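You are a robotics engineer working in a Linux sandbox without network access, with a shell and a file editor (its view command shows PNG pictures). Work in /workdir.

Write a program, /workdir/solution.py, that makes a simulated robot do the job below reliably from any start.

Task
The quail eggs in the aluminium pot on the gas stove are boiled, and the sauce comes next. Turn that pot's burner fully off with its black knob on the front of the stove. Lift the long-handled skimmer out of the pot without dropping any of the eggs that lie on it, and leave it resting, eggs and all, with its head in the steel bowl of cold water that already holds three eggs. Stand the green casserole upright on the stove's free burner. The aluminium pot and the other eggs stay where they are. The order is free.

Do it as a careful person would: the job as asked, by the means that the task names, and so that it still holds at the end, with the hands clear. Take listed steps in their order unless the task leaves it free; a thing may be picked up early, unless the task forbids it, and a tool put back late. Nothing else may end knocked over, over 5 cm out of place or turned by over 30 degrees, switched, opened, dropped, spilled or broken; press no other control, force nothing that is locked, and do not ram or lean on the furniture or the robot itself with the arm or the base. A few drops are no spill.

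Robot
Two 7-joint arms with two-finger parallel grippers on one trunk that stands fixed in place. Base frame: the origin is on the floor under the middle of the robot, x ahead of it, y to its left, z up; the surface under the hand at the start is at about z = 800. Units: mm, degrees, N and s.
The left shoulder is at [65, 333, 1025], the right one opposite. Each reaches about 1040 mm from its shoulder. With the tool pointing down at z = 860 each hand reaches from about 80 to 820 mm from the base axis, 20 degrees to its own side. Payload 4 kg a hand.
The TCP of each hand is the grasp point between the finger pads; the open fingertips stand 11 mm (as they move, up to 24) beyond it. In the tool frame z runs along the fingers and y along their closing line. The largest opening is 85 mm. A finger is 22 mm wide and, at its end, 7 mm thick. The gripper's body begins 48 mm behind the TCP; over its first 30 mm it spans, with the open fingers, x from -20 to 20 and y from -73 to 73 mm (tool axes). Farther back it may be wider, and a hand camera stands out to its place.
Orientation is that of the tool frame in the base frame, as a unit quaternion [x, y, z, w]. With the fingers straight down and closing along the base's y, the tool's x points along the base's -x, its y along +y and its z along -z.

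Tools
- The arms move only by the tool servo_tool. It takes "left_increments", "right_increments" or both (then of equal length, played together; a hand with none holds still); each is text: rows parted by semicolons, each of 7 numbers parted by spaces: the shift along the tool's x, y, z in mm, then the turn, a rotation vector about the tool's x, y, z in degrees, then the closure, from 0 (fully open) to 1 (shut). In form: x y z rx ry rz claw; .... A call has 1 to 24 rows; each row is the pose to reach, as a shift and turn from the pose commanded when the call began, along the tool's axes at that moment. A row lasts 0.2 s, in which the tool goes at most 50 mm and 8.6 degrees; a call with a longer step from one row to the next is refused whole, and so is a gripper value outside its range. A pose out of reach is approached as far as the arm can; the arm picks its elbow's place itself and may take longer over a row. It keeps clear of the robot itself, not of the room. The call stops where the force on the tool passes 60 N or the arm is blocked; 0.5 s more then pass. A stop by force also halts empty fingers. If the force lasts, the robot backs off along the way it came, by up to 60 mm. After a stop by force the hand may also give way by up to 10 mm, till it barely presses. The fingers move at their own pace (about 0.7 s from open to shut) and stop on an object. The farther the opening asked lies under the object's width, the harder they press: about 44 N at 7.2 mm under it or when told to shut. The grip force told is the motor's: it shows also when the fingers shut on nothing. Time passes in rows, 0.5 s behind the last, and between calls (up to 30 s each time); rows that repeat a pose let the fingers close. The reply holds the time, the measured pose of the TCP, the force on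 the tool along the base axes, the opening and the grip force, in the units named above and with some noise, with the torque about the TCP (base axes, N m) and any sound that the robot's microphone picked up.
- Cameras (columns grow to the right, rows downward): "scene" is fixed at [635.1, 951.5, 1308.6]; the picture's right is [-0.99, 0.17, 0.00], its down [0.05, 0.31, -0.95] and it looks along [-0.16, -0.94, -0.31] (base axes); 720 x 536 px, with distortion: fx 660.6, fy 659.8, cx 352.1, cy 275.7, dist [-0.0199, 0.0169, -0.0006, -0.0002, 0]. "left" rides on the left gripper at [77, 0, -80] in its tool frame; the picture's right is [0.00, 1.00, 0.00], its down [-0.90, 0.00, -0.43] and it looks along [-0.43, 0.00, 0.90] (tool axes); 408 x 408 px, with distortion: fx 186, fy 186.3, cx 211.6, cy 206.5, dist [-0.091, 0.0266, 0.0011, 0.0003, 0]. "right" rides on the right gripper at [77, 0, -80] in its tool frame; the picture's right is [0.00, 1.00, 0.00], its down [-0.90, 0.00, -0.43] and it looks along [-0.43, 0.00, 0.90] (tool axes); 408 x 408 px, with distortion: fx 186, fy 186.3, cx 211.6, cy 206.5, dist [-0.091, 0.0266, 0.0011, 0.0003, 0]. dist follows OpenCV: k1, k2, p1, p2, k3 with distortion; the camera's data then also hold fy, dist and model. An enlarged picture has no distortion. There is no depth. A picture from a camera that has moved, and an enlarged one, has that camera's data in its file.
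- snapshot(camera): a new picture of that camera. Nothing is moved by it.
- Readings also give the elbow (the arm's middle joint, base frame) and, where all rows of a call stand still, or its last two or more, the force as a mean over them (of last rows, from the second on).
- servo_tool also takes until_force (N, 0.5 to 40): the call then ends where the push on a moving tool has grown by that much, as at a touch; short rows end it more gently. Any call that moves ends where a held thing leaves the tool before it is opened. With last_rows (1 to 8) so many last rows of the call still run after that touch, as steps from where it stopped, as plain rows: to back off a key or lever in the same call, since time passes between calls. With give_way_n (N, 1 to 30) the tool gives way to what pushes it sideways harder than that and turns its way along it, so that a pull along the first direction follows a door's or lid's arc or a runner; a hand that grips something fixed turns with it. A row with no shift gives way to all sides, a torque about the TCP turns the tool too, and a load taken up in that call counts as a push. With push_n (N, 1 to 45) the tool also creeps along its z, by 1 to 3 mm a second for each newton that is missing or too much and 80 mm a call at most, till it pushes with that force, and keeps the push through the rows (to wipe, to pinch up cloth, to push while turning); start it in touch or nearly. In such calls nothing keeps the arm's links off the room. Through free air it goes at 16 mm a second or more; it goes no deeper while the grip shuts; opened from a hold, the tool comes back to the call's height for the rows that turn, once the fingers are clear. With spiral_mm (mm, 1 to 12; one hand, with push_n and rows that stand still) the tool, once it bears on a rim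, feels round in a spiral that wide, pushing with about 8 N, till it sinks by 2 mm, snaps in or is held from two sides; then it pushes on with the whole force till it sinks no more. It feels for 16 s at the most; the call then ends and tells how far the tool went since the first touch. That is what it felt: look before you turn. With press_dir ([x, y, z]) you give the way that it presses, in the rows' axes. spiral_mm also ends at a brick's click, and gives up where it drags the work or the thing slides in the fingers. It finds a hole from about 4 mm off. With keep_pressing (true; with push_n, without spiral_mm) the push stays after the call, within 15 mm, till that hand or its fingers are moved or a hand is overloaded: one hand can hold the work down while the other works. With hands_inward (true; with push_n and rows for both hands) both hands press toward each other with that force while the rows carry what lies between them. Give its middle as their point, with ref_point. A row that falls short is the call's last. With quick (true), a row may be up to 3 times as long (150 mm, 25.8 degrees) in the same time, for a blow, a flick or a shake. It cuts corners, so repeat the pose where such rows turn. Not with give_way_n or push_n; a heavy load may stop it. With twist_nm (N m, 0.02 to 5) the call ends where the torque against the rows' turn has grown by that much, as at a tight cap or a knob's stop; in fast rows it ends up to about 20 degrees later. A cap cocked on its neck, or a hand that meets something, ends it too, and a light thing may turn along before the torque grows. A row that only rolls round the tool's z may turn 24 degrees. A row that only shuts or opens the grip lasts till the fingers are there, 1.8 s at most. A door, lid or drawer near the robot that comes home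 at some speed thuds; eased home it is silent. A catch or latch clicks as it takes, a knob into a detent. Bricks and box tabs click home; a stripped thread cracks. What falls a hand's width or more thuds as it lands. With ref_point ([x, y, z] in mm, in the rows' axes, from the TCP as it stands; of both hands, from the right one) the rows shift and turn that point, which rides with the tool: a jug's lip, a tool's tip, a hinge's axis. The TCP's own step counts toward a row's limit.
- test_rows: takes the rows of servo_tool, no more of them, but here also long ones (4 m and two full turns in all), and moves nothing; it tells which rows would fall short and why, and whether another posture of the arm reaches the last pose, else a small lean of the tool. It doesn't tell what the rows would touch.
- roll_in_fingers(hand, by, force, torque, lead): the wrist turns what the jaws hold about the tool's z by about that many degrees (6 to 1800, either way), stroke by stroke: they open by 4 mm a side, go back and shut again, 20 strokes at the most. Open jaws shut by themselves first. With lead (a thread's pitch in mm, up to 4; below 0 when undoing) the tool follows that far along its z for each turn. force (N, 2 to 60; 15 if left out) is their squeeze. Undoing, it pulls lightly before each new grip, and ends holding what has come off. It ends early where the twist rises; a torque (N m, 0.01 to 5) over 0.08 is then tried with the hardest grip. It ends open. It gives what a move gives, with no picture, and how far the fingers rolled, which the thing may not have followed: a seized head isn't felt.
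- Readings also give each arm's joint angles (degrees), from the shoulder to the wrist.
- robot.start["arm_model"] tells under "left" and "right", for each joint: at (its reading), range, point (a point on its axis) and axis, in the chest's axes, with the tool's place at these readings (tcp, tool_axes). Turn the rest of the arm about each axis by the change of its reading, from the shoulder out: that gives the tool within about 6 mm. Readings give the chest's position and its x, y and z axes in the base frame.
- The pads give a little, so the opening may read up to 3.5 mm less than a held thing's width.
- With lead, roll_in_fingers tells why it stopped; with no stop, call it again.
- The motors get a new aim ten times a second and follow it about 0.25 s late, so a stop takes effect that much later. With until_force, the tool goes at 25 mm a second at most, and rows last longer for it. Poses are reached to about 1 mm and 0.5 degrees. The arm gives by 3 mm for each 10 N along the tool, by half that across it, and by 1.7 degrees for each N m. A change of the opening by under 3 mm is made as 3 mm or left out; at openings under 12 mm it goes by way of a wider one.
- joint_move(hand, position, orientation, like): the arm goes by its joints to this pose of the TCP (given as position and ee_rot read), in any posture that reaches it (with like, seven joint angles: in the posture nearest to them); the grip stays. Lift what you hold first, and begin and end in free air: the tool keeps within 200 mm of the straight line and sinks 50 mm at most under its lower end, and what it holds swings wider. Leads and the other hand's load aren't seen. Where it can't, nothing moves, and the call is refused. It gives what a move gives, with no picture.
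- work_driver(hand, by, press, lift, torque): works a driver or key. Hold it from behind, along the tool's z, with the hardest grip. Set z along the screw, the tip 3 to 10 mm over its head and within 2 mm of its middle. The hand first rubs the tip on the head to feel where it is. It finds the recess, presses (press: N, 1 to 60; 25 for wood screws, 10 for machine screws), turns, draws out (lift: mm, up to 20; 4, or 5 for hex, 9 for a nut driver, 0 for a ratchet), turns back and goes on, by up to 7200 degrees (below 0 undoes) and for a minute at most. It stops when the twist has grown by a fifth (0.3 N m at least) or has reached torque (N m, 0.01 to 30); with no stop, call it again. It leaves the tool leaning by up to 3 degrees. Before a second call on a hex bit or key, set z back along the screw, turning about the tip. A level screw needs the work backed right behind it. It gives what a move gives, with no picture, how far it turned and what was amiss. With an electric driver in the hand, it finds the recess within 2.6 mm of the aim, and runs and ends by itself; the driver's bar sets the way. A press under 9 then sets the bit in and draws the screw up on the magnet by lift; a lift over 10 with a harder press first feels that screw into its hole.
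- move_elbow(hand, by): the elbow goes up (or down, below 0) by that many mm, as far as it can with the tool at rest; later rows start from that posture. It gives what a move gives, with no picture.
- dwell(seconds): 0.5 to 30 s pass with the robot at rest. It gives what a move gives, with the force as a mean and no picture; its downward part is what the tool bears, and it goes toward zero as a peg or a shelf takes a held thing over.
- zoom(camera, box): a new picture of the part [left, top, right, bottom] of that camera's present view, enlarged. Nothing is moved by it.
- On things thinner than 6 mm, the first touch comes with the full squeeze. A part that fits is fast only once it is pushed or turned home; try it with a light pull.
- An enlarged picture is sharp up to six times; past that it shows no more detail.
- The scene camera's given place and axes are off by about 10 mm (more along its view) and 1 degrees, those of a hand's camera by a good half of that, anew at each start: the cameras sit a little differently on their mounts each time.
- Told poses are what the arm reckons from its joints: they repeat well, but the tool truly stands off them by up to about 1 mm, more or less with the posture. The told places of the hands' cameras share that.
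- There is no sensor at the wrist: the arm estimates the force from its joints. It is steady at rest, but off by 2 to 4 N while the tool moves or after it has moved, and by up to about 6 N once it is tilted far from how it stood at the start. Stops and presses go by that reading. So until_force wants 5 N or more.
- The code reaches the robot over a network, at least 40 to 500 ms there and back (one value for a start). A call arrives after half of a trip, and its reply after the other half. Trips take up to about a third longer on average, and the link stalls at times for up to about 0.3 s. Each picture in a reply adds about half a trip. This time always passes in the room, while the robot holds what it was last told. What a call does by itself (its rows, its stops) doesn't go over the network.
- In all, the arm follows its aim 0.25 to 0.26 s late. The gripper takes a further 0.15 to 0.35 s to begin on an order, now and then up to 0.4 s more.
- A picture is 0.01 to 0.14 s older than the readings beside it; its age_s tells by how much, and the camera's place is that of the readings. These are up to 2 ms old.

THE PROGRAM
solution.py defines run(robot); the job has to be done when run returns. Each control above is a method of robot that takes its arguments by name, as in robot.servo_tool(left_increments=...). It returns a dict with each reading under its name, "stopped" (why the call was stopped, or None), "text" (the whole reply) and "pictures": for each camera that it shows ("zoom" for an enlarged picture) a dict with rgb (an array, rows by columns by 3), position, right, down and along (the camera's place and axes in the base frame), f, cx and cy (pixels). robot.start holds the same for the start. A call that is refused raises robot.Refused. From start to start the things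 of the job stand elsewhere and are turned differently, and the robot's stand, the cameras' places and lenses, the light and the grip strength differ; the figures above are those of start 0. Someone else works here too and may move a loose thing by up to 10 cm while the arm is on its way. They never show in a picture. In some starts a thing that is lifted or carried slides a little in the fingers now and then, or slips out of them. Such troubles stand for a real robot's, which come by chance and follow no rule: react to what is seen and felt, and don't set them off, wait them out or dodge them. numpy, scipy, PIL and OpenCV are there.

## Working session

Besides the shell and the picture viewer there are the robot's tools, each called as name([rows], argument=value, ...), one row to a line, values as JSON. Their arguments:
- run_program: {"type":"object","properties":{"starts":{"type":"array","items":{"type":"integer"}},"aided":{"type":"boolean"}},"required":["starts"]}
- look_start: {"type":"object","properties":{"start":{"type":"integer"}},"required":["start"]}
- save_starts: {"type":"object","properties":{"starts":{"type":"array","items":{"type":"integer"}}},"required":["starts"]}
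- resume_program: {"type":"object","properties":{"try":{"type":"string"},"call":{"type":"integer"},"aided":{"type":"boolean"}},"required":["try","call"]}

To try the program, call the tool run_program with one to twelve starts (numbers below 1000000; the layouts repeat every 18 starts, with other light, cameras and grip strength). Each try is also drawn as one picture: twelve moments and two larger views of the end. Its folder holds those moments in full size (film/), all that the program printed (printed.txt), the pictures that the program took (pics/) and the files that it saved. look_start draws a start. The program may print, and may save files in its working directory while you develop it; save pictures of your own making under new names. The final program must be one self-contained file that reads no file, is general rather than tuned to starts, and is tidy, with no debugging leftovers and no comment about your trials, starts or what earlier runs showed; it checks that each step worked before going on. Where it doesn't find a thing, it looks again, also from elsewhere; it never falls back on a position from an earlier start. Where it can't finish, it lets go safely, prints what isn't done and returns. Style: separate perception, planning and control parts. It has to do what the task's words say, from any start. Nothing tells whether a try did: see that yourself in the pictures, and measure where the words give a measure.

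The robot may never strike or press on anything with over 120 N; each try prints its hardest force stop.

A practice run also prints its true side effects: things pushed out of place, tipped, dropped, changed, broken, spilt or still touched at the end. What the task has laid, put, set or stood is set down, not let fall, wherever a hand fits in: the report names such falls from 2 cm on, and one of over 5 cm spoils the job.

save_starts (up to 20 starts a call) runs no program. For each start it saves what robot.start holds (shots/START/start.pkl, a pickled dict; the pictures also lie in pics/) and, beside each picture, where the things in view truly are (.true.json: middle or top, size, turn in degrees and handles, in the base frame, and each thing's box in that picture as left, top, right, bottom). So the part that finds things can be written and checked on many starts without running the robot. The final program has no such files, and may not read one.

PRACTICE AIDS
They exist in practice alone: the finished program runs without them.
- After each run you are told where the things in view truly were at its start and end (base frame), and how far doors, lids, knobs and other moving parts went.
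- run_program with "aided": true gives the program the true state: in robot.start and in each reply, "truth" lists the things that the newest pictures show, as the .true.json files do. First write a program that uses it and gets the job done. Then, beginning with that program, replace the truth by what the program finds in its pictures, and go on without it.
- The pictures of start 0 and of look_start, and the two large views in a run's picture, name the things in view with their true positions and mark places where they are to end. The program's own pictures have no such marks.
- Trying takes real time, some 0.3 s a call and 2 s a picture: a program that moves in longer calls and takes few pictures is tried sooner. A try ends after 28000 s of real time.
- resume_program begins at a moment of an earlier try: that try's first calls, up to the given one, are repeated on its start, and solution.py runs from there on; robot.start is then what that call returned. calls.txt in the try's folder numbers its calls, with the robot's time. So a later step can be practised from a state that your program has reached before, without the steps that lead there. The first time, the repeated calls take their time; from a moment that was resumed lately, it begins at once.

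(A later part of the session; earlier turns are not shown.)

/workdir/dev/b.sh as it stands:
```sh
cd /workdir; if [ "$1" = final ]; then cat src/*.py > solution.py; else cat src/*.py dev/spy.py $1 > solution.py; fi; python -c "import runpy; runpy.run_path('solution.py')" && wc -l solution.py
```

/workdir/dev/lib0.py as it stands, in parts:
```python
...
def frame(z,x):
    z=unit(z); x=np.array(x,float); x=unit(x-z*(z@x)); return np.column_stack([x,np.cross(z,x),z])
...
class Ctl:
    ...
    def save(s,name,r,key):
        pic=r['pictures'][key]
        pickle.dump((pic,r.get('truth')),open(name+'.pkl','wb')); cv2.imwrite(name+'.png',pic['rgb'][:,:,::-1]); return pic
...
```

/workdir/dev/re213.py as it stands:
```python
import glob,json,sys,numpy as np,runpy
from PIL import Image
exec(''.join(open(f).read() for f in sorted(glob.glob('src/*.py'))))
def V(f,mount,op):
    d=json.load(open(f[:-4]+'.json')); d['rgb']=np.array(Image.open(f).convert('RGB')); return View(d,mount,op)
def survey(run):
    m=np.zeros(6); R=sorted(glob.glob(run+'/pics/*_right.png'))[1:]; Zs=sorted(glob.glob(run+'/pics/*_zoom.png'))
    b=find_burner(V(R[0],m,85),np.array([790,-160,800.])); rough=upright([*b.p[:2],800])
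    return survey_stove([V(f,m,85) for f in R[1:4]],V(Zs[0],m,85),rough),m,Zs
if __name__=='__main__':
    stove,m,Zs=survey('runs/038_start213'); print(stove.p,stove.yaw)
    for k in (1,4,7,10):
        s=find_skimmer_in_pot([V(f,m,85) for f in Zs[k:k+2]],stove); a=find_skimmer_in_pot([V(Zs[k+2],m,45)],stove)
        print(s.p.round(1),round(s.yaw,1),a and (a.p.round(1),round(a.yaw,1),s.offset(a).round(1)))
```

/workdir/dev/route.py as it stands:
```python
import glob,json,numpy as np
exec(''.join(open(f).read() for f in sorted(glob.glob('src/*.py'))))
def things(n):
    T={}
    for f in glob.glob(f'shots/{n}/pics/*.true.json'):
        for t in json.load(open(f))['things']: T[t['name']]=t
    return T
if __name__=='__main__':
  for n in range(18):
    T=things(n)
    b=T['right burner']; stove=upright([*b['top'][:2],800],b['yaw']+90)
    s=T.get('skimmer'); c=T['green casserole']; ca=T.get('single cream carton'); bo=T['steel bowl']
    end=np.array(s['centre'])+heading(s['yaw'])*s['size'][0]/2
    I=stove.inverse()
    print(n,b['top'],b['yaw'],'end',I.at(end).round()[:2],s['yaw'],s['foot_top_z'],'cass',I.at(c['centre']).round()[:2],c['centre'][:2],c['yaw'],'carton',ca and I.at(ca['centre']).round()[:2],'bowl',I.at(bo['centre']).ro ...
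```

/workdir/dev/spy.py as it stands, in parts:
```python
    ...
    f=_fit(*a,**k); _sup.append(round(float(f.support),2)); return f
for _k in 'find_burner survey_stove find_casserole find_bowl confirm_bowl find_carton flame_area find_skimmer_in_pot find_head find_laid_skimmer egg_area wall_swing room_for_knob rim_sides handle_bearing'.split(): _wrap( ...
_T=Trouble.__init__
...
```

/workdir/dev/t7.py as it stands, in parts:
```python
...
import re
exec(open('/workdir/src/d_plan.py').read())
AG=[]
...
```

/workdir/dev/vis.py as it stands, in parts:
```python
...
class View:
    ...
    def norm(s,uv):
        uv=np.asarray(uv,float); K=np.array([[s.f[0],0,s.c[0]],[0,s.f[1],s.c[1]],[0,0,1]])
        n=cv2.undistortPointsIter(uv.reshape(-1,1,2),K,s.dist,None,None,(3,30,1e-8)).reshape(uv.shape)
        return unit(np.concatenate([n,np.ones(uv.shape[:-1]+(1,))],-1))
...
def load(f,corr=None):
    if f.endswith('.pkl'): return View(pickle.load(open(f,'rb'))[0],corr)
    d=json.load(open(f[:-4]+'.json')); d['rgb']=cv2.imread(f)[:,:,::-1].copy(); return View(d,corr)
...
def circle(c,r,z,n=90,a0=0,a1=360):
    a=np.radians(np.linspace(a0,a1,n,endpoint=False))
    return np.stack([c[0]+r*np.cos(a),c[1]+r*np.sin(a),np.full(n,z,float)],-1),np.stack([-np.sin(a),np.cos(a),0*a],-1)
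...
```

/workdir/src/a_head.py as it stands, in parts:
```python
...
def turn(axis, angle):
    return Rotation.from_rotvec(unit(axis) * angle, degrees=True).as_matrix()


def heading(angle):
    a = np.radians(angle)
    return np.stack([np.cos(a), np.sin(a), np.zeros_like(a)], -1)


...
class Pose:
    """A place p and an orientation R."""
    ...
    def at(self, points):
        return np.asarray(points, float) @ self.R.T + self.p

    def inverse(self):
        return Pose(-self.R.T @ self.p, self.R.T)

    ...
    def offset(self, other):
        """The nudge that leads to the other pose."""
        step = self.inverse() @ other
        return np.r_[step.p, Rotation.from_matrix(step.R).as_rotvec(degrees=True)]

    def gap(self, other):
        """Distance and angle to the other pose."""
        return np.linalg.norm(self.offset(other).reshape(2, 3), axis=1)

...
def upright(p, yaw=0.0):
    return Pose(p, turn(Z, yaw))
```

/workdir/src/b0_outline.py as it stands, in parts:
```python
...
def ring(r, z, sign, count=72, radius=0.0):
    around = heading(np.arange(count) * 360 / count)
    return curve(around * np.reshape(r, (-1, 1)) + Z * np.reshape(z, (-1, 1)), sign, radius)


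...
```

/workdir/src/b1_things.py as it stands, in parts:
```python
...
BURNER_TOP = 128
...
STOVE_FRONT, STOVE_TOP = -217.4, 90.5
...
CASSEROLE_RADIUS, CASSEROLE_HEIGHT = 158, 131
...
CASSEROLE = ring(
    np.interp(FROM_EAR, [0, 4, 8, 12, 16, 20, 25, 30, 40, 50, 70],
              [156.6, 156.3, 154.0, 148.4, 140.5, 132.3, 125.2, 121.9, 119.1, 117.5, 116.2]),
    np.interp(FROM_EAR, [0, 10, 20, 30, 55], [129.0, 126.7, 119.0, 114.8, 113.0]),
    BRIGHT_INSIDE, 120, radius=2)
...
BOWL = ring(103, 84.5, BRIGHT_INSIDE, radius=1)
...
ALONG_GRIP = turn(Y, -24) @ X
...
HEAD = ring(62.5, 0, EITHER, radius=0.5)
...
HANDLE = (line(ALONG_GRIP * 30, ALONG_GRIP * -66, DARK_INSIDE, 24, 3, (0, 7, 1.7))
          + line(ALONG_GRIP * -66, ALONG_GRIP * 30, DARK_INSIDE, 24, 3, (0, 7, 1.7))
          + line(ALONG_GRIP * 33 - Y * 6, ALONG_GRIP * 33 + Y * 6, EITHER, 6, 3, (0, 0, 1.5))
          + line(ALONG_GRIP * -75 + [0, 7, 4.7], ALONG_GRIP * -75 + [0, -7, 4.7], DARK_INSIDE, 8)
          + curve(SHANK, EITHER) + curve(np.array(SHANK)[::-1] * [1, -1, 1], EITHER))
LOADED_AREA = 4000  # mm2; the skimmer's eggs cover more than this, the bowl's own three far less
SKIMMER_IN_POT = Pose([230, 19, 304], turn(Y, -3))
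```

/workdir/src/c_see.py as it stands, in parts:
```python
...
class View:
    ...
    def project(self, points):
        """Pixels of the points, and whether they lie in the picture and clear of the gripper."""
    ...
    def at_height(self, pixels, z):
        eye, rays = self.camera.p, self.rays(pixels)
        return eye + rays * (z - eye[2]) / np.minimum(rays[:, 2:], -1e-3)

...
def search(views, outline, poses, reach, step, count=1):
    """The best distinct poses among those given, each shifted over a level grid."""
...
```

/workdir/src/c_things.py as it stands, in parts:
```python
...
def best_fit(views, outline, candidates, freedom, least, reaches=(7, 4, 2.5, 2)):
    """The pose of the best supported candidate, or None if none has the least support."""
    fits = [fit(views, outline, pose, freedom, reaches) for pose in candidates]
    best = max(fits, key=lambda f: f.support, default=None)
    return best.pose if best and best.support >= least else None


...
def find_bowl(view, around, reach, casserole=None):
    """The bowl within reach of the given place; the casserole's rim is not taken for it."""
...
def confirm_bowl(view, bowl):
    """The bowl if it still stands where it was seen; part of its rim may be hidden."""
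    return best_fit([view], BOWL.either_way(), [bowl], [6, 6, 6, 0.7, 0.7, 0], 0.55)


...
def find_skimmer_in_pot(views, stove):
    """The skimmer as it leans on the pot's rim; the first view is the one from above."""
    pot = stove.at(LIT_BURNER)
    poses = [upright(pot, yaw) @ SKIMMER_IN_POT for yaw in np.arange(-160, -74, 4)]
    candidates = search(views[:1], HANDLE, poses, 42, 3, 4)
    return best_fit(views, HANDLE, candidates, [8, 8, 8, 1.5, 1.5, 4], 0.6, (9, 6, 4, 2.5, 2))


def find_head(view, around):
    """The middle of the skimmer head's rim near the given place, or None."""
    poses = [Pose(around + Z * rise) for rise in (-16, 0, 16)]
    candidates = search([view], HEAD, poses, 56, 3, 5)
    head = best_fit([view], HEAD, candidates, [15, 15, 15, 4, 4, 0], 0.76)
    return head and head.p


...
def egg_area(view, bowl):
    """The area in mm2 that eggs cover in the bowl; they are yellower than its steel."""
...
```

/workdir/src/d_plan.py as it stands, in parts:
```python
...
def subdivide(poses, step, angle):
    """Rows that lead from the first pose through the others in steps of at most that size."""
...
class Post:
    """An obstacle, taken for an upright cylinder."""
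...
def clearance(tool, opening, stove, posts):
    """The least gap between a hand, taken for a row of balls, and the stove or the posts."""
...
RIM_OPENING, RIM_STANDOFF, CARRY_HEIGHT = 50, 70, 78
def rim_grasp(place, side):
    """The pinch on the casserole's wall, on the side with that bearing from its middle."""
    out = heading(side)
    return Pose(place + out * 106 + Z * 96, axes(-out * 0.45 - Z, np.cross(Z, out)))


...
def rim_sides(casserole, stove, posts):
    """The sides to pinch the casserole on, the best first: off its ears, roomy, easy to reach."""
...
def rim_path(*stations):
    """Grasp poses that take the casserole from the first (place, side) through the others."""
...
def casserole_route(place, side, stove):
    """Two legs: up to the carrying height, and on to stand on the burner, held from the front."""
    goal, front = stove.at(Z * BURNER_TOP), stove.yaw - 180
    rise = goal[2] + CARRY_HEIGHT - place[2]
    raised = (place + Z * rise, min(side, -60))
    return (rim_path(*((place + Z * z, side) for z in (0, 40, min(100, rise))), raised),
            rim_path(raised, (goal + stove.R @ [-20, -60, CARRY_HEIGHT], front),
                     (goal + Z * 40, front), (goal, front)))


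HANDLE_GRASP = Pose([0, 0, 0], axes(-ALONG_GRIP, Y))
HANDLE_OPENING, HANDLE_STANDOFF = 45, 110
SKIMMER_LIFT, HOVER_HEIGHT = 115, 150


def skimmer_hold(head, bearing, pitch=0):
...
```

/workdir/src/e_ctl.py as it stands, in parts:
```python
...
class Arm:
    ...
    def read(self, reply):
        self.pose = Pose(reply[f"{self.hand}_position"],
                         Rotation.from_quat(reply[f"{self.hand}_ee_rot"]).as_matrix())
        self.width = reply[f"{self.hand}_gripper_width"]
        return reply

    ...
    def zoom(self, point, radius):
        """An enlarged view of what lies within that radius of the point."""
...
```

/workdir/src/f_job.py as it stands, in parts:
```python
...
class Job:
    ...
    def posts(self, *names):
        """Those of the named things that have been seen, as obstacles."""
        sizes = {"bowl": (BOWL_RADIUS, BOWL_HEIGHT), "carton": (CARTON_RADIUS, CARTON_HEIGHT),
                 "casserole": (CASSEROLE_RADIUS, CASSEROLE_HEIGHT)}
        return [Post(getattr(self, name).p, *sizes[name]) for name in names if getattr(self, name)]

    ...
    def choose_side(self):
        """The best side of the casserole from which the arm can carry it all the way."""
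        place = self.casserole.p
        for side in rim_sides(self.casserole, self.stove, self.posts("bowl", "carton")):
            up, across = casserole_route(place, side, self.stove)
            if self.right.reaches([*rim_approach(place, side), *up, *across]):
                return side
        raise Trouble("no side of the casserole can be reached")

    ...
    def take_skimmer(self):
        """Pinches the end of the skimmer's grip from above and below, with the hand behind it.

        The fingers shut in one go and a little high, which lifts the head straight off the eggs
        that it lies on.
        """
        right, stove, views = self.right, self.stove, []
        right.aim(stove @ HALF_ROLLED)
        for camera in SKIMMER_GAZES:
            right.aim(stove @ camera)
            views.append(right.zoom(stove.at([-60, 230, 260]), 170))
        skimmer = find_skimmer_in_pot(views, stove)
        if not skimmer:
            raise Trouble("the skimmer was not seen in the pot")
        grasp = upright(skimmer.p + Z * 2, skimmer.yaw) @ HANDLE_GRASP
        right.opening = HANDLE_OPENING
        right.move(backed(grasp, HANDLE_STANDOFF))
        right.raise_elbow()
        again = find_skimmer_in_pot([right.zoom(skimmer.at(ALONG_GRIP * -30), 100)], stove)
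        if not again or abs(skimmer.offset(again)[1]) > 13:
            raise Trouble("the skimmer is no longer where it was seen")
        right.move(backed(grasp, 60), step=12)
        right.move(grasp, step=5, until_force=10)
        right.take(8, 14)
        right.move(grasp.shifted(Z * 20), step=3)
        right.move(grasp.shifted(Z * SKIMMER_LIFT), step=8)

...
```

```bash
cd /workdir && python3 - <<'EOF'
import re
def sub(f,a,b):
    s=open(f).read(); assert s.count(a)==1,(f,a); open(f,'w').write(s.replace(a,b))
sub('src/c_things.py','''def find_head(view, around):''','''def refind_skimmer(view, skimmer):
    """The skimmer near where it was seen and at the same height, or None."""
    candidates = search([view], HANDLE, [skimmer], 42, 3, 3)
    return best_fit([view], HANDLE, candidates, [4, 4, 1, 1, 1, 3], 0.6)


def find_head(view, around):''')
sub('src/f_job.py','''        again = find_skimmer_in_pot([right.zoom(skimmer.at(ALONG_GRIP * -30), 100)], stove)
        if not again or abs(skimmer.offset(again)[1]) > 13:''','''        again = refind_skimmer(right.zoom(skimmer.at(ALONG_GRIP * -30), 100), skimmer)
        if not again or skimmer.gap(again)[0] > 16:''')
sub('src/b1_things.py','''SKIMMER_IN_POT = Pose([230, 19, 304], turn(Y, -3))
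''','''SKIMMER_IN_POT = Pose([230, 19, 304], turn(Y, -3))
# Where its handle juts out of the pot, in the stove's frame.
HANDLE_END, HANDLE_END_RADIUS, HANDLE_END_TOP = np.array([-120, 130, 0]), 20, 330
''')
sub('src/d_plan.py','''    """Two legs: up to the carrying height, and on to stand on the burner, held from the front."""
    goal, front = stove.at(Z * BURNER_TOP), stove.yaw - 180
    rise = goal[2] + CARRY_HEIGHT - place[2]
    raised = (place + Z * rise, min(side, -60))
    return (rim_path(*((place + Z * z, side) for z in (0, 40, min(100, rise))), raised),
            rim_path(raised, (goal + stove.R @ [-20, -60, CARRY_HEIGHT], front),
                     (goal + Z * 40, front), (goal, front)))
''','''    """Two legs: up to the carrying height, and on to stand on the burner, held from the front.

    Over the stove the casserole keeps to a lane that passes the end of the skimmer's handle.
    """
    goal, front = stove.at(Z * BURNER_TOP), stove.yaw - 180
    x, y, _ = stove.inverse().at(place)
    lane, height = HANDLE_END[1] - CASSEROLE_RADIUS - 35, BURNER_TOP + CARRY_HEIGHT
    raised, first = stove.at([x, y, height]), min(side, -60)
    rises = (0, 40, min(100, raised[2] - place[2]))
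    return (rim_path(*((place + Z * rise, side) for rise in rises), (raised, first)),
            rim_path((raised, first),
                     (stove.at([max(x, -310), min(y, lane), height]), (first + front) / 2),
                     (stove.at([-20, lane, height]), front), (goal + Z * 40, front), (goal, front)))
''')
sub('src/f_job.py','''        place = self.casserole.p
        for side in rim_sides(self.casserole, self.stove, self.posts("bowl", "carton")):
''','''        place = self.casserole.p
        handle = Post(self.stove.at(HANDLE_END), HANDLE_END_RADIUS, HANDLE_END_TOP)
        for side in rim_sides(self.casserole, self.stove, [handle, *self.posts("bowl", "carton")]):
''')
EOF
sed -i 's/find_skimmer_in_pot find_head/find_skimmer_in_pot refind_skimmer find_head/' dev/spy.py
awk 'length>100{print FILENAME": "FNR}' src/*.py; sed -n 1,200p dev/kin.py
```

```text
import pickle,numpy as np
from scipy.spatial.transform import Rotation as Rot
from scipy.optimize import least_squares
class Kin:
    def __init__(s,start,h):
        m=start['arm_model'][h]; c=np.array(start['chest position'])
        s.q0=np.array(m['at']); s.rng=np.array(m['range']); s.pt=np.array(m['point'])+c; s.ax=np.array(m['axis']); s.ax/=np.linalg.norm(s.ax,axis=1)[:,None]
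        s.tcp=np.array(m['tcp'])+c; s.R0=Rot.from_matrix(np.array(m['tool_axes']).T).as_matrix()
    def fk(s,q,pts=False):
        R=np.eye(3); t=np.zeros(3); P=[]
        Rs=Rot.from_rotvec(s.ax*np.radians(q-s.q0)[:,None]).as_matrix()
        for i in range(7):
            P.append(R@s.pt[i]+t)
            t=t+R@(s.pt[i]-Rs[i]@s.pt[i]); R=R@Rs[i]
        return (R@s.tcp+t,R@s.R0)+((np.array(P),) if pts else ())
    def ik(s,p,R,q=None):
        q=s.q0 if q is None else np.array(q,float)
        def f(x):
            a,B=s.fk(x); return np.r_[a-p,300*Rot.from_matrix(B@R.T).as_rotvec(),0.01*(x-q)]
        r=least_squares(f,np.clip(q,s.rng[:,0]+1,s.rng[:,1]-1),bounds=(s.rng[:,0],s.rng[:,1]))
        return r.x,np.linalg.norm(r.fun[:6])
```

```bash
cd /workdir && cat > dev/route2.py <<'EOF'
import sys; sys.path.insert(0,'dev')
from route import *
rng=np.random.default_rng(0)
res=[]; none=0; tot=0
for n in range(18):
    T=things(n); b=T['right burner']; stove=upright([*b['top'][:2],800],b['yaw']+90)
    c=T['green casserole']; bo=np.array([*T['steel bowl']['centre'][:2],800]); ca=stove.at([-255,-232,0])
    end=stove.at([-122,128,322]); hp=end+np.linspace(0,1,30)[:,None]*(stove.at([0,330,220])-end)
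    posts=[Post(stove.at(HANDLE_END),HANDLE_END_RADIUS,HANDLE_END_TOP),Post(bo,105,86),Post(ca,42,135)]
    for k in range(40):
        d=heading(rng.uniform(0,360))*rng.uniform(30,100)*(k>0)
        cas=upright(np.array([*c['centre'][:2],800])+d,c['yaw']+rng.uniform(-15,15)*(k>0))
        pts=cas.at(CASSEROLE.points)
        if (stove.inverse().at(pts)[:,0]>STOVE_FRONT-25).any() or np.hypot(*(pts-bo).T[:2]).min()<108 or np.hypot(*(pts-ca).T[:2]).min()<42 or cas.p[0]<260: continue
        tot+=1
        sides=rim_sides(cas,stove,posts)
        if not sides: none+=1; print('none',n,stove.inverse().at(cas.p).round(),round(cas.yaw), rim_sides(cas,stove,posts[1:])[:3]); continue
        side=sides[0]; up,ac=casserole_route(cas.p,side,stove); g=rim_grasp(cas.p,side)
        held=g.inverse()@cas
        rows=subdivide([g,*up,*ac],10,4)
        body=np.r_[CASSEROLE.points,ring(112,60,0).points,ring(100,0,0).points]
        dc=min(np.linalg.norm((r@held).at(body)[:,None]-hp,axis=2).min() for r in rows)
        dh=min(clearance(r,6,stove,posts[:1]) for r in rows if r.p[2]>960)
        res.append((dc,dh,n,side,len(up)+len(ac)+3,*stove.inverse().at(cas.p)[:2],cas.yaw))
res=np.array(res); np.set_printoptions(suppress=True,linewidth=150)
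print(tot,none,'rows max',res[:,4].max()); print(res[res[:,0].argsort()[:8]].round()); print(res[res[:,1].argsort()[:8]].round())
EOF
time python3 dev/route2.py
```

```text
504 0 rows max 23.0
[[  31.   64.    5.  -40.   17. -362.  -17.  -91.]
 [  31.   64.    4.  -40.   17. -366.  -28.  -92.]
 [  31.   64.    8.  -40.   17. -360.  -24.  -89.]
 [  32.   64.   11.  -35.   17. -371.  -20.   90.]
 [  32.   64.    4.  -45.   16. -360.  -16.  -92.]
 [  32.   64.   13.  -30.   17. -384.   -6.  -86.]
 [  32.   64.   16.  -45.   16. -466. -241.   79.]
 [  32.   64.   13.  -40.   17. -364.  -17.  -98.]]
[[  38.   22.   15.   40.   21. -364.   63.   97.]
 [  36.   22.   12.   40.   21. -363.   53.  105.]
 [  38.   26.   15.   40.   21. -370.  101.   97.]
 [  36.   27.   17.   35.   21. -371.   56.  -79.]
 [  38.   27.   15.   40.   21. -370.   59.   95.]
 [  36.   29.   17.   40.   21. -370.   44.  -72.]
 [  36.   31.   12.   35.   21. -378.   94.  106.]
 [  37.   31.   12.   35.   21. -376.   55.   96.]]
real	0m20.890s
user	0m20.945s
sys	0m0.044s
```

```bash
cd /workdir && sh dev/b.sh final && cp solution.py dev/final_v3.py
```

```text
1130 solution.py
```

run_program(starts=[213,306,318,321,316,308])

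```text
start 213: the program ran to its end; ended at 272 s after 139 calls; force stops 0; side effects: none; picture: runs/041_start213/film.png
truly, at the start (base frame, mm): left burner knob middle [539.0, 150.0, 851.0], turned to 100.0 degrees (shut 0.0, open 160.0); skimmer middle [735.0, 63.0, 1042.0], turned -121.0 degrees; steel bowl middle [321.0, 250.0, 843.0], turned 10.0 degrees; green casserole middle [365.0, -107.0, 865.0], turned 93.0 degrees; right burner top [765.0, -218.0, 928.0], turned -90.0 degrees; right burner knob middle [539.0, -218.0, 851.0], turned to 0.0 degrees (shut 0.0, open 160.0); lid middle [510.0, -450.0, 931.0], turned -100.0 degrees
truly, at the end (base frame, mm): left burner knob middle [539.0, 150.0, 851.0], turned to 0.0 degrees (shut 0.0, open 160.0); skimmer middle [331.0, 160.0, 893.0], turned -78.0 degrees; steel bowl middle [321.0, 250.0, 843.0], turned 10.0 degrees; green casserole middle [765.0, -226.0, 993.0], turned -110.0 degrees; quail egg middle [325.0, 309.0, 858.0], turned 1.0 degrees; right burner knob middle [539.0, -218.0, 851.0], turned to 0.0 degrees (shut 0.0, open 160.0); quail egg middle [296.0, 311.0, 857.0], turned 82.0 degrees; quail egg middle [338.0, 287.0, 853.0], turned 151.0 degrees; quail egg middle [272.0, 297.0, 860.0], turned 89.0 degrees; quail egg middle [296.0, 282.0, 849.0], turned -9.0 degrees; quail egg middle [329.0, 259.0, 847.0], turned -117.0 degrees; quail egg middle [272.0, 265.0, 853.0], turned 100.0 degrees; quail egg middle [299.0, 257.0, 844.0], turned 163.0 degrees; aluminium pot middle [765.0, 150.0, 984.0], turned -90.0 degrees
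truly, parts that move: left burner knob turns from 0 (shut) to 160 (open) degrees: 100 at the start, -0 to 100 on the way, 0 at the end; right burner knob turns from 0 (shut) to 160 (open) degrees: 0 at the start, 0 to 0 on the way, 0 at the end; top counter unit drawer slides from 0 (shut) to 475 (open) mm: 0 at the start, 0 to 0 on the way, 0 at the end; second counter unit drawer slides from 0 (shut) to 475 (open) mm: 0 at the start, 0 to 0 on the way, 0 at the end
Done: turning the burner off.
Done: standing the casserole on the free burner.
Letting go and backing off: the skimmer's eggs are not seen in the bowl.
Letting go and backing off: the skimmer's eggs are not seen in the bowl.
Letting go and backing off: the skimmer's eggs are not seen in the bowl.
Letting go and backing off: the skimmer's eggs are not seen in the bowl.
Done: laying the skimmer in the bowl.

start 306: the program ran to its end; ended at 209 s after 98 calls; force stops 0; side effects: none; picture: runs/041_start306/film.png
truly, at the start (base frame, mm): left burner knob middle [539.0, 200.0, 851.0], turned to 100.0 degrees (shut 0.0, open 160.0); skimmer middle [735.0, 113.0, 1042.0], turned -121.0 degrees; steel bowl middle [412.0, 269.0, 843.0], turned -97.0 degrees; green casserole middle [352.0, -67.0, 865.0], turned -110.0 degrees; right burner top [765.0, -168.0, 928.0], turned -90.0 degrees; right burner knob middle [539.0, -168.0, 851.0], turned to 0.0 degrees (shut 0.0, open 160.0); lid middle [510.0, -400.0, 931.0], turned -100.0 degrees; single cream carton middle [510.0, -400.0, 866.0], turned -100.0 degrees
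truly, at the end (base frame, mm): left burner knob middle [539.0, 200.0, 851.0], turned to 0.0 degrees (shut 0.0, open 160.0); skimmer middle [403.0, 165.0, 897.0], turned -89.0 degrees; steel bowl middle [404.0, 268.0, 843.0], turned -98.0 degrees; green casserole middle [764.0, -169.0, 993.0], turned 90.0 degrees; quail egg middle [401.0, 317.0, 855.0], turned 75.0 degrees; quail egg middle [430.0, 310.0, 857.0], turned -7.0 degrees; quail egg middle [375.0, 309.0, 857.0], turned 76.0 degrees; right burner knob middle [539.0, -168.0, 851.0], turned to 0.0 degrees (shut 0.0, open 160.0); quail egg middle [436.0, 285.0, 853.0], turned 141.0 degrees; quail egg middle [396.0, 289.0, 848.0], turned -14.0 degrees; quail egg middle [368.0, 278.0, 852.0], turned 88.0 degrees; quail egg middle [422.0, 259.0, 848.0], turned -129.0 degrees; quail egg middle [392.0, 263.0, 844.0], turned 150.0 degrees; lid middle [510.0, -400.0, 931.0], turned -100.0 degrees
truly, parts that move: left burner knob turns from 0 (shut) to 160 (open) degrees: 100 at the start, -0 to 100 on the way, 0 at the end; right burner knob turns from 0 (shut) to 160 (open) degrees: 0 at the start, 0 to 0 on the way, 0 at the end
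Done: turning the burner off.
Done: standing the casserole on the free burner.
Done: laying the skimmer in the bowl.

start 318: the program ran to its end; ended at 190 s after 91 calls; force stops 0; side effects: none; picture: runs/041_start318/film.png
truly, at the start (base frame, mm): left burner knob middle [539.0, 200.0, 851.0], turned to 100.0 degrees (shut 0.0, open 160.0); skimmer middle [735.0, 113.0, 1042.0], turned -121.0 degrees; steel bowl middle [413.0, 337.0, 843.0], turned -98.0 degrees; green casserole middle [328.0, -76.0, 865.0], turned 107.0 degrees; right burner top [765.0, -168.0, 928.0], turned -90.0 degrees; right burner knob middle [539.0, -168.0, 851.0], turned to 0.0 degrees (shut 0.0, open 160.0); gas stove middle [736.0, 10.0, 855.0], turned -90.0 degrees; burner cap middle [765.0, -168.0, 908.0], turned -90.0 degrees; pan support middle [772.0, -178.0, 910.0], turned -54.0 degrees; lid middle [510.0, -400.0, 931.0], turned -100.0 degrees; aluminium pot middle [765.0, 200.0, 984.0], turned -90.0 degrees; quail egg middle [772.0, 196.0, 975.0], turned 122.0 degrees; quail egg middle [758.0, 222.0, 981.0], turned 59.0 degrees; quail egg middle [795.0, 177.0, 979.0], turned -162.0 degrees
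truly, at the end (base frame, mm): left burner knob middle [539.0, 200.0, 851.0], turned to 0.0 degrees (shut 0.0, open 160.0); skimmer middle [407.0, 234.0, 897.0], turned -91.0 degrees; steel bowl middle [413.0, 337.0, 843.0], turned -98.0 degrees; green casserole middle [765.0, -175.0, 993.0], turned -90.0 degrees; quail egg middle [436.0, 378.0, 857.0], turned -11.0 degrees; quail egg middle [408.0, 386.0, 855.0], turned 69.0 degrees; quail egg middle [382.0, 378.0, 858.0], turned 75.0 degrees; quail egg middle [443.0, 353.0, 853.0], turned 137.0 degrees; quail egg middle [402.0, 358.0, 848.0], turned -20.0 degrees; quail egg middle [375.0, 347.0, 851.0], turned 86.0 degrees; quail egg middle [429.0, 328.0, 848.0], turned -129.0 degrees; quail egg middle [399.0, 333.0, 844.0], turned 151.0 degrees; right burner knob middle [539.0, -168.0, 851.0], turned to 0.0 degrees (shut 0.0, open 160.0)
truly, parts that move: left burner knob turns from 0 (shut) to 160 (open) degrees: 100 at the start, -0 to 100 on the way, 0 at the end; right burner knob turns from 0 (shut) to 160 (open) degrees: 0 at the start, 0 to 0 on the way, 0 at the end
Done: turning the burner off.
Done: standing the casserole on the free burner.
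Done: laying the skimmer in the bowl.

start 321: the program ran to its end; ended at 183 s after 91 calls; force stops 0; side effects: none; picture: runs/041_start321/film.png
truly, at the start (base frame, mm): left burner knob middle [539.0, 150.0, 851.0], turned to 100.0 degrees (shut 0.0, open 160.0); skimmer middle [735.0, 63.0, 1042.0], turned -121.0 degrees; steel bowl middle [321.0, 250.0, 843.0], turned 10.0 degrees; green casserole middle [365.0, -107.0, 865.0], turned 93.0 degrees; right burner top [765.0, -218.0, 928.0], turned -90.0 degrees; right burner knob middle [539.0, -218.0, 851.0], turned to 0.0 degrees (shut 0.0, open 160.0); aluminium pot middle [765.0, 150.0, 984.0], turned -90.0 degrees; quail egg middle [772.0, 146.0, 975.0], turned 122.0 degrees; lid middle [510.0, -450.0, 931.0], turned -100.0 degrees
truly, at the end (base frame, mm): left burner knob middle [539.0, 150.0, 851.0], turned to 0.0 degrees (shut 0.0, open 160.0); skimmer middle [336.0, 147.0, 898.0], turned -81.0 degrees; steel bowl middle [321.0, 250.0, 843.0], turned 10.0 degrees; green casserole middle [767.0, -223.0, 993.0], turned -110.0 degrees; quail egg middle [342.0, 295.0, 860.0], turned -2.0 degrees; quail egg middle [313.0, 299.0, 857.0], turned 81.0 degrees; quail egg middle [352.0, 271.0, 855.0], turned 144.0 degrees; right burner knob middle [539.0, -218.0, 851.0], turned to 0.0 degrees (shut 0.0, open 160.0); quail egg middle [288.0, 286.0, 859.0], turned 82.0 degrees; quail egg middle [311.0, 269.0, 850.0], turned -11.0 degrees; quail egg middle [342.0, 244.0, 850.0], turned -121.0 degrees; quail egg middle [286.0, 255.0, 852.0], turned 97.0 degrees; quail egg middle [312.0, 244.0, 845.0], turned 159.0 degrees
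truly, parts that move: left burner knob turns from 0 (shut) to 160 (open) degrees: 100 at the start, -0 to 100 on the way, 0 at the end; right burner knob turns from 0 (shut) to 160 (open) degrees: 0 at the start, 0 to 0 on the way, 0 at the end
Done: turning the burner off.
Done: standing the casserole on the free burner.
Done: laying the skimmer in the bowl.

start 316: the program ran to its end; ended at 178 s after 92 calls; force stops 0; side effects: none; picture: runs/041_start316/film.png
truly, at the start (base frame, mm): left burner knob middle [589.0, 150.0, 851.0], turned to 100.0 degrees (shut 0.0, open 160.0); skimmer middle [785.0, 63.0, 1042.0], turned -121.0 degrees; steel bowl middle [422.0, 190.0, 843.0], turned 108.0 degrees; green casserole middle [412.0, -176.0, 865.0], turned 179.0 degrees; right burner top [815.0, -218.0, 928.0], turned -90.0 degrees; right burner knob middle [589.0, -218.0, 851.0], turned to 0.0 degrees (shut 0.0, open 160.0)
truly, at the end (base frame, mm): left burner knob middle [589.0, 150.0, 851.0], turned to 0.0 degrees (shut 0.0, open 160.0); skimmer middle [418.0, 87.0, 897.0], turned -90.0 degrees; steel bowl middle [422.0, 190.0, 843.0], turned 108.0 degrees; green casserole middle [819.0, -216.0, 993.0], turned 90.0 degrees; right burner knob middle [589.0, -218.0, 851.0], turned to 0.0 degrees (shut 0.0, open 160.0); quail egg middle [419.0, 240.0, 856.0], turned 73.0 degrees; quail egg middle [392.0, 232.0, 859.0], turned 73.0 degrees; quail egg middle [447.0, 231.0, 858.0], turned -10.0 degrees; lid middle [560.0, -450.0, 931.0], turned -100.0 degrees; quail egg middle [412.0, 211.0, 849.0], turned -18.0 degrees; quail egg middle [453.0, 207.0, 854.0], turned 138.0 degrees; quail egg middle [385.0, 201.0,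 853.0], turned 87.0 degrees; quail egg middle [438.0, 181.0, 849.0], turned -130.0 degrees; quail egg middle [409.0, 186.0, 845.0], turned 151.0 degrees
truly, parts that move: left burner knob turns from 0 (shut) to 160 (open) degrees: 100 at the start, -0 to 100 on the way, 0 at the end; right burner knob turns from 0 (shut) to 160 (open) degrees: 0 at the start, 0 to 0 on the way, 0 at the end; top counter unit drawer slides from 0 (shut) to 475 (open) mm: 0 at the start, 0 to 0 on the way, 0 at the end; second counter unit drawer slides from 0 (shut) to 475 (open) mm: 0 at the start, 0 to 0 on the way, 0 at the end
Done: turning the burner off.
Done: standing the casserole on the free burner.
Done: laying the skimmer in the bowl.

start 308: the program ran to its end; ended at 203 s after 92 calls; force stops 0; side effects: none; picture: runs/041_start308/film.png
truly, at the start (base frame, mm): left burner knob middle [589.0, 150.0, 851.0], turned to 100.0 degrees (shut 0.0, open 160.0); skimmer middle [785.0, 63.0, 1042.0], turned -121.0 degrees; steel bowl middle [403.0, 271.0, 843.0], turned -93.0 degrees; green casserole middle [382.0, -185.0, 865.0], turned -3.0 degrees; right burner top [815.0, -218.0, 928.0], turned -90.0 degrees; right burner knob middle [589.0, -218.0, 851.0], turned to 0.0 degrees (shut 0.0, open 160.0)
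truly, at the end (base frame, mm): left burner knob middle [589.0, 150.0, 851.0], turned to 0.0 degrees (shut 0.0, open 160.0); skimmer middle [399.0, 168.0, 897.0], turned -90.0 degrees; steel bowl middle [403.0, 271.0, 843.0], turned -93.0 degrees; green casserole middle [819.0, -215.0, 993.0], turned -97.0 degrees; quail egg middle [396.0, 321.0, 855.0], turned 71.0 degrees; quail egg middle [424.0, 312.0, 856.0], turned -10.0 degrees; quail egg middle [370.0, 312.0, 859.0], turned 75.0 degrees; quail egg middle [431.0, 288.0, 852.0], turned 139.0 degrees; quail egg middle [389.0, 292.0, 849.0], turned -21.0 degrees; quail egg middle [363.0, 282.0, 853.0], turned 88.0 degrees; quail egg middle [416.0, 262.0, 847.0], turned -129.0 degrees; quail egg middle [387.0, 267.0, 845.0], turned 151.0 degrees; right burner knob middle [589.0, -218.0, 851.0], turned to 0.0 degrees (shut 0.0, open 160.0)
truly, parts that move: left burner knob turns from 0 (shut) to 160 (open) degrees: 100 at the start, -0 to 100 on the way, 0 at the end; right burner knob turns from 0 (shut) to 160 (open) degrees: 0 at the start, 0 to 0 on the way, 0 at the end; top counter unit drawer slides from 0 (shut) to 475 (open) mm: 0 at the start, 0 to 0 on the way, 0 at the end
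Done: turning the burner off.
Done: standing the casserole on the free burner.
Done: laying the skimmer in the bowl.
```

```bash
cd /workdir && ls runs/041_start213/pics/*.png | xargs -n1 basename | tr '\n' ' '; cat dev/endview.py; python3 - <<'EOF'
import glob
from PIL import Image
Z=sorted(glob.glob('/workdir/runs/041_start213/pics/*_zoom.png'))[-6:]
W=Image.new('RGB',(1500,1000))
for i,f in enumerate(Z): W.paste(Image.open(f).resize((500,500)),(i%3*500,i//3*500))
W.save('/workdir/dev/m.jpg',quality=90)
EOF
```

```text
000_left.png 000_right.png 000_scene.png 007_right.png 010_right.png 012_right.png 015_right.png 019_zoom.png 022_right.png 038_right.png 045_right.png 049_right.png 056_right.png 067_right.png 072_left.png 074_left.png 079_zoom.png 082_zoom.png 085_zoom.png 092_left.png 095_left.png 098_zoom.png 103_left.png 105_left.png 112_zoom.png 124_left.png 126_zoom.png 137_left.png 139_zoom.png 151_left.png 153_zoom.png 164_left.png 166_zoom.png import sys,glob
from PIL import Image, ImageDraw
rs=sorted(glob.glob(f'runs/{sys.argv[1]}_*'))
W=Image.new('RGB',(270*6,(270+200)*((len(rs)+5)//6)))
for i,r in enumerate(rs):
    z=Image.open(sorted(glob.glob(r+'/pics/*_zoom.png'))[-1]).convert('RGB').crop((70,120,340,390))
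    f=Image.open(sorted(glob.glob(r+'/film/*.png'))[-1]).convert('RGB'); w,h=f.size
    f=f.resize((270,200),Image.LANCZOS)
    ImageDraw.Draw(z).text((4,4),r[9:],fill='yellow')
    W.paste(z,(i%6*270,i//6*470)); W.paste(f,(i%6*270,i//6*470+270))
W.save('dev/m.jpg',quality=92)
```

View /workdir/dev/m.jpg

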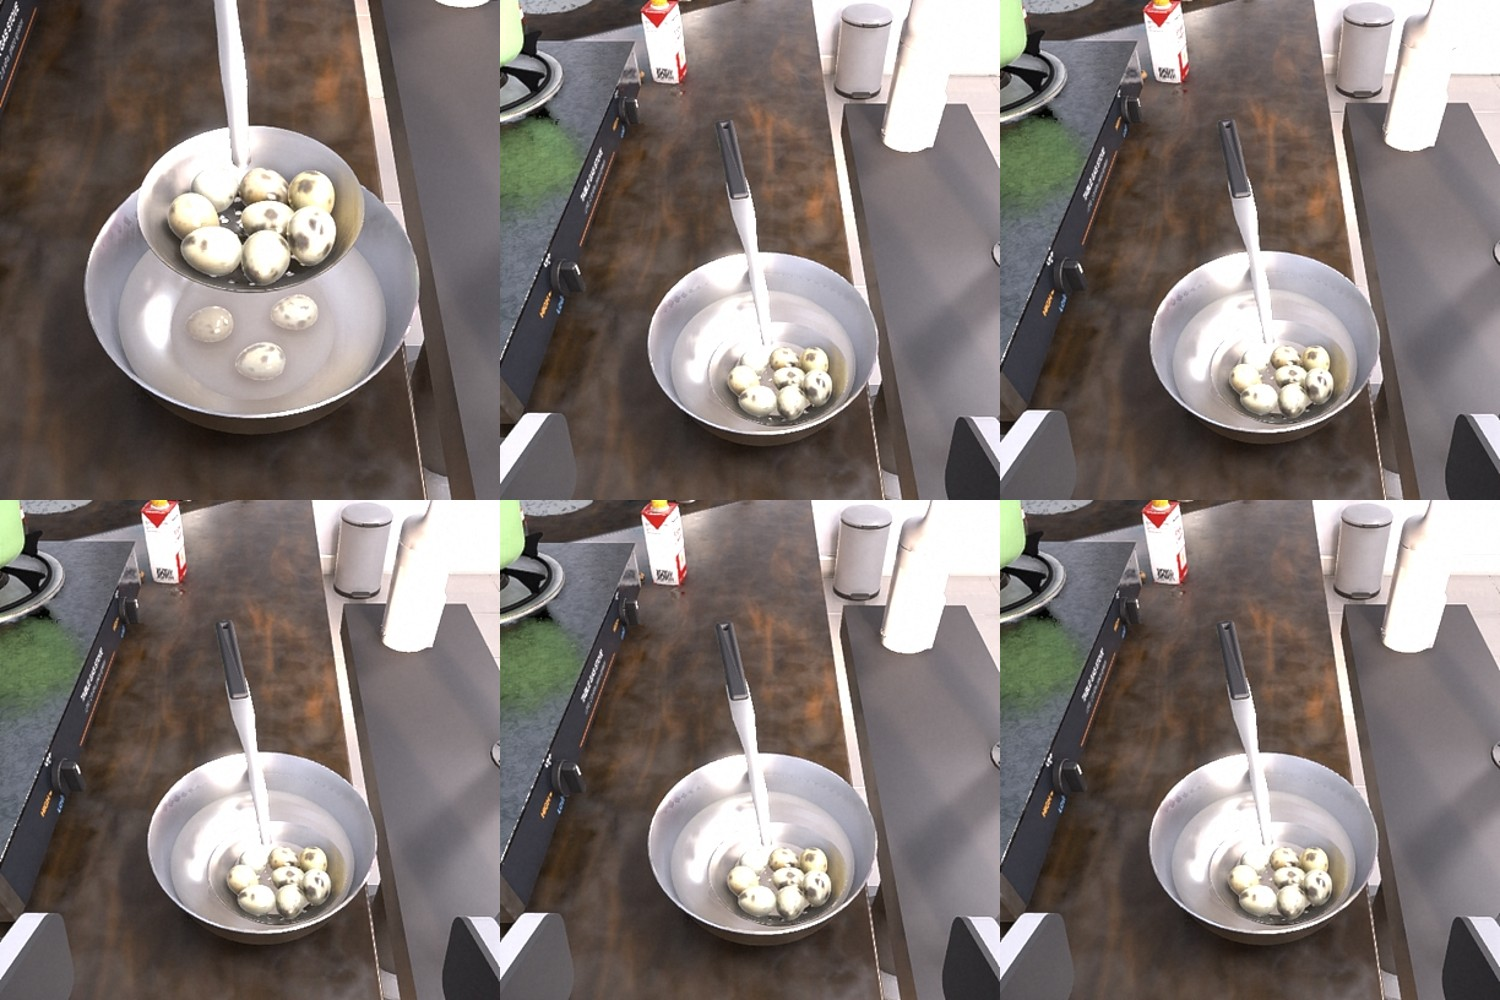

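```bash
cd /workdir && cat > dev/ea.py <<'EOF'
import sys,re,pickle; sys.path.insert(0,'dev')
from re213 import *
out=[]
for run in sorted(glob.glob('runs/03[78]_*')+glob.glob('runs/04[1-9]_*')):
    if run.endswith('038_start213'): continue
    m=np.zeros(6); L=sorted(glob.glob(run+'/pics/*_left.png')); Zs=sorted(glob.glob(run+'/pics/*_zoom.png'))
    z=V(Zs[-1],m,85); n=int(Zs[-1].split('/')[-1][:3])
    # bowl from the left view before the skimmer was fetched
    n0=int(Zs[1].split('/')[-1][:3]); f=[f for f in L if int(f.split('/')[-1][:3])<n0][-1]
    v=V(f,m,85); ahead=v.at_height(np.array([v.middle]),886)[0]; b=find_bowl(v,np.r_[ahead[:2],800],130)
    f2=[f for f in L if int(f.split('/')[-1][:3])<n][-1]
    b2=confirm_bowl(V(f2,m,85),b) or b
    print(run[5:],'empty',egg_area(v,b),'loaded',egg_area(z,b),egg_area(z,b2),flush=True)
    out.append((run,f,Zs[-1],b.p,b.R,b2.p,b2.R))
pickle.dump(out,open('dev/ea.pkl','wb'))
EOF
python3 dev/ea.py
```

```text
037_start117 empty 2004.0 loaded 7240.0 7223.0
037_start200 empty 1868.0 loaded 6418.0 6373.0
037_start201 empty 1609.0 loaded 5411.0 5410.0
037_start202 empty 1998.0 loaded 6561.0 6564.0
037_start203 empty 1628.0 loaded 7013.0 7002.0
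037_start204 empty 968.0 loaded 5227.0 5191.0
037_start205 empty 1337.0 loaded 6060.0 6017.0
037_start206 empty 1581.0 loaded 6758.0 6632.0
037_start207 empty 2085.0 loaded 7265.0 7252.0
037_start208 empty 1945.0 loaded 7043.0 6966.0
037_start209 empty 1973.0 loaded 6719.0 6680.0
037_start210 empty 1668.0 loaded 7228.0 7173.0
038_start211 empty 1194.0 loaded 7090.0 7092.0
038_start212 empty 1275.0 loaded 6499.0 6422.0
038_start214 empty 2012.0 loaded 7057.0 7004.0
038_start215 empty 1803.0 loaded 6048.0 6033.0
038_start216 empty 1632.0 loaded 6482.0 6450.0
038_start217 empty 2036.0 loaded 7219.0 7137.0
038_start271828 empty 1749.0 loaded 6726.0 6641.0
038_start31419 empty 1917.0 loaded 7113.0 7111.0
038_start5007 empty 1623.0 loaded 6687.0 6702.0
038_start654321 empty 1551.0 loaded 6122.0 6098.0
038_start900017 empty 2184.0 loaded 6885.0 6870.0
041_start213 empty 912.0 loaded 3925.0 3945.0
041_start306 empty 1931.0 loaded 7396.0 7342.0
041_start308 empty 1572.0 loaded 6952.0 6957.0
041_start316 empty 1981.0 loaded 6779.0 6780.0
041_start318 empty 1670.0 loaded 7361.0 7336.0
041_start321 empty 1626.0 loaded 7237.0 7238.0
```

```bash
cd /workdir && sed -i 's/^LOADED_AREA = 4000/LOADED_AREA = 3000/' src/b1_things.py && cat > dev/hd.py <<'EOF'
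import sys,re,pickle; sys.path.insert(0,'dev')
from re213 import *
W=Image.new('RGB',(1224,816)); i=0
for run,f,zf,p,R,p2,R2 in pickle.load(open('dev/ea.pkl','rb')):
    Zs=sorted(glob.glob(run+'/pics/*_zoom.png')); z=V(Zs[4],np.zeros(6),85)
    b=confirm_bowl(z,Pose(p,R))
    if not b: print(run,'no bowl'); continue
    aim=b.p+Z*HOVER_HEIGHT; h=find_head(z,aim)
    print(run[5:],None if h is None else (aim-h).round(1),flush=True)
    if run[5:8]=='041' and h is not None:
        im=z.rgb.astype(np.uint8).copy()
        for pts in (HEAD.points+h,b.at(BOWL.points)):
            for u in z.project(pts)[0]: cv2.circle(im,tuple(int(round(k)) for k in u),1,(255,0,0),-1)
        W.paste(Image.fromarray(im).resize((408,408)),(i%3*408,i//3*408)); i+=1
W.save('dev/m.jpg',quality=92)
EOF
python3 dev/hd.py
```

```text
037_start117 [0.  0.1 3.3]
037_start200 [-2.8 -1.1  4.3]
037_start201 [-3.3  9.   5.3]
037_start202 [-2.2 -1.1  2.6]
037_start203 [-7.4 -0.6  1.6]
037_start204 [-3.7 -3.4  2.8]
037_start205 [  0.6 -15.4   2.8]
037_start206 [ 2.1 -7.5  2.1]
037_start207 [-0.7 -3.6  3.6]
037_start208 [ -5.3 -14.1   3.4]
037_start209 [ -0.7 -10.2   2. ]
037_start210 [-8.9 -2.   5.4]
038_start211 [-0.4 -1.8  1.8]
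038_start212 [-4.8 -6.6  1.2]
038_start214 [10.2 -3.7  3.9]
038_start215 [-5.8 -3.8  3.1]
038_start216 [-7.3 -3.8  4.2]
038_start217 [-0.6 -6.1  2.1]
038_start271828 [-0.5 -5.1  2.6]
038_start31419 [-1.5  4.9  3.6]
038_start5007 [-0.3 -2.3  2.8]
038_start654321 [-0.3 -3.   4.8]
038_start900017 [-1.6 -3.2  4.4]
041_start213 [-0.5 -3.2  2.3]
041_start306 [  0.1 -11.2   2.5]
041_start308 [0.3 0.8 1.1]
041_start316 [6.1 4.3 2.7]
041_start318 [-8.   1.8  5.6]
041_start321 [-1.1  5.9  1.3]
```

View /workdir/dev/m.jpg

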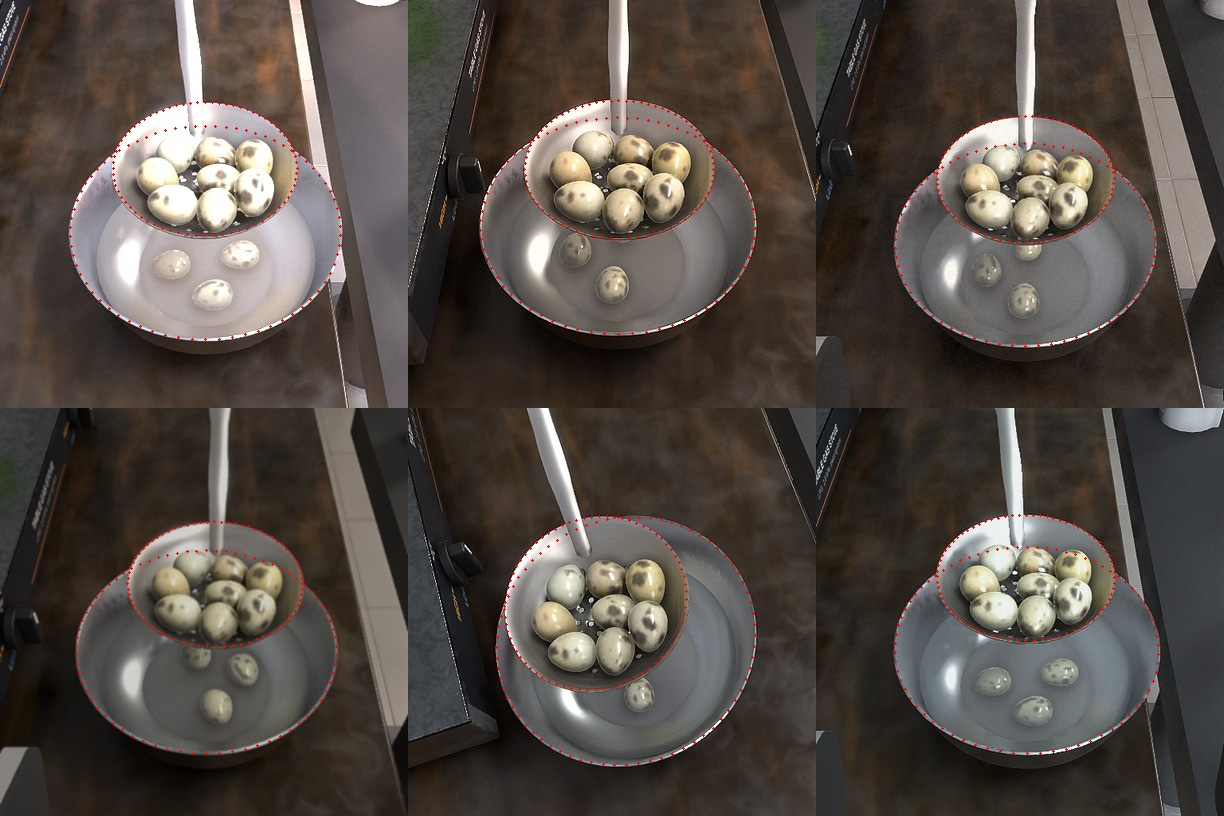

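```bash
cd /workdir && sh dev/b.sh final && cp solution.py dev/final_v4.py && grep -n LOADED_AREA solution.py
```

```text
1130 solution.py
188:LOADED_AREA = 3000  # mm2; the skimmer's eggs cover more than this, the bowl's own three far less
1115:        if egg_area(view, self.bowl) < LOADED_AREA:
```

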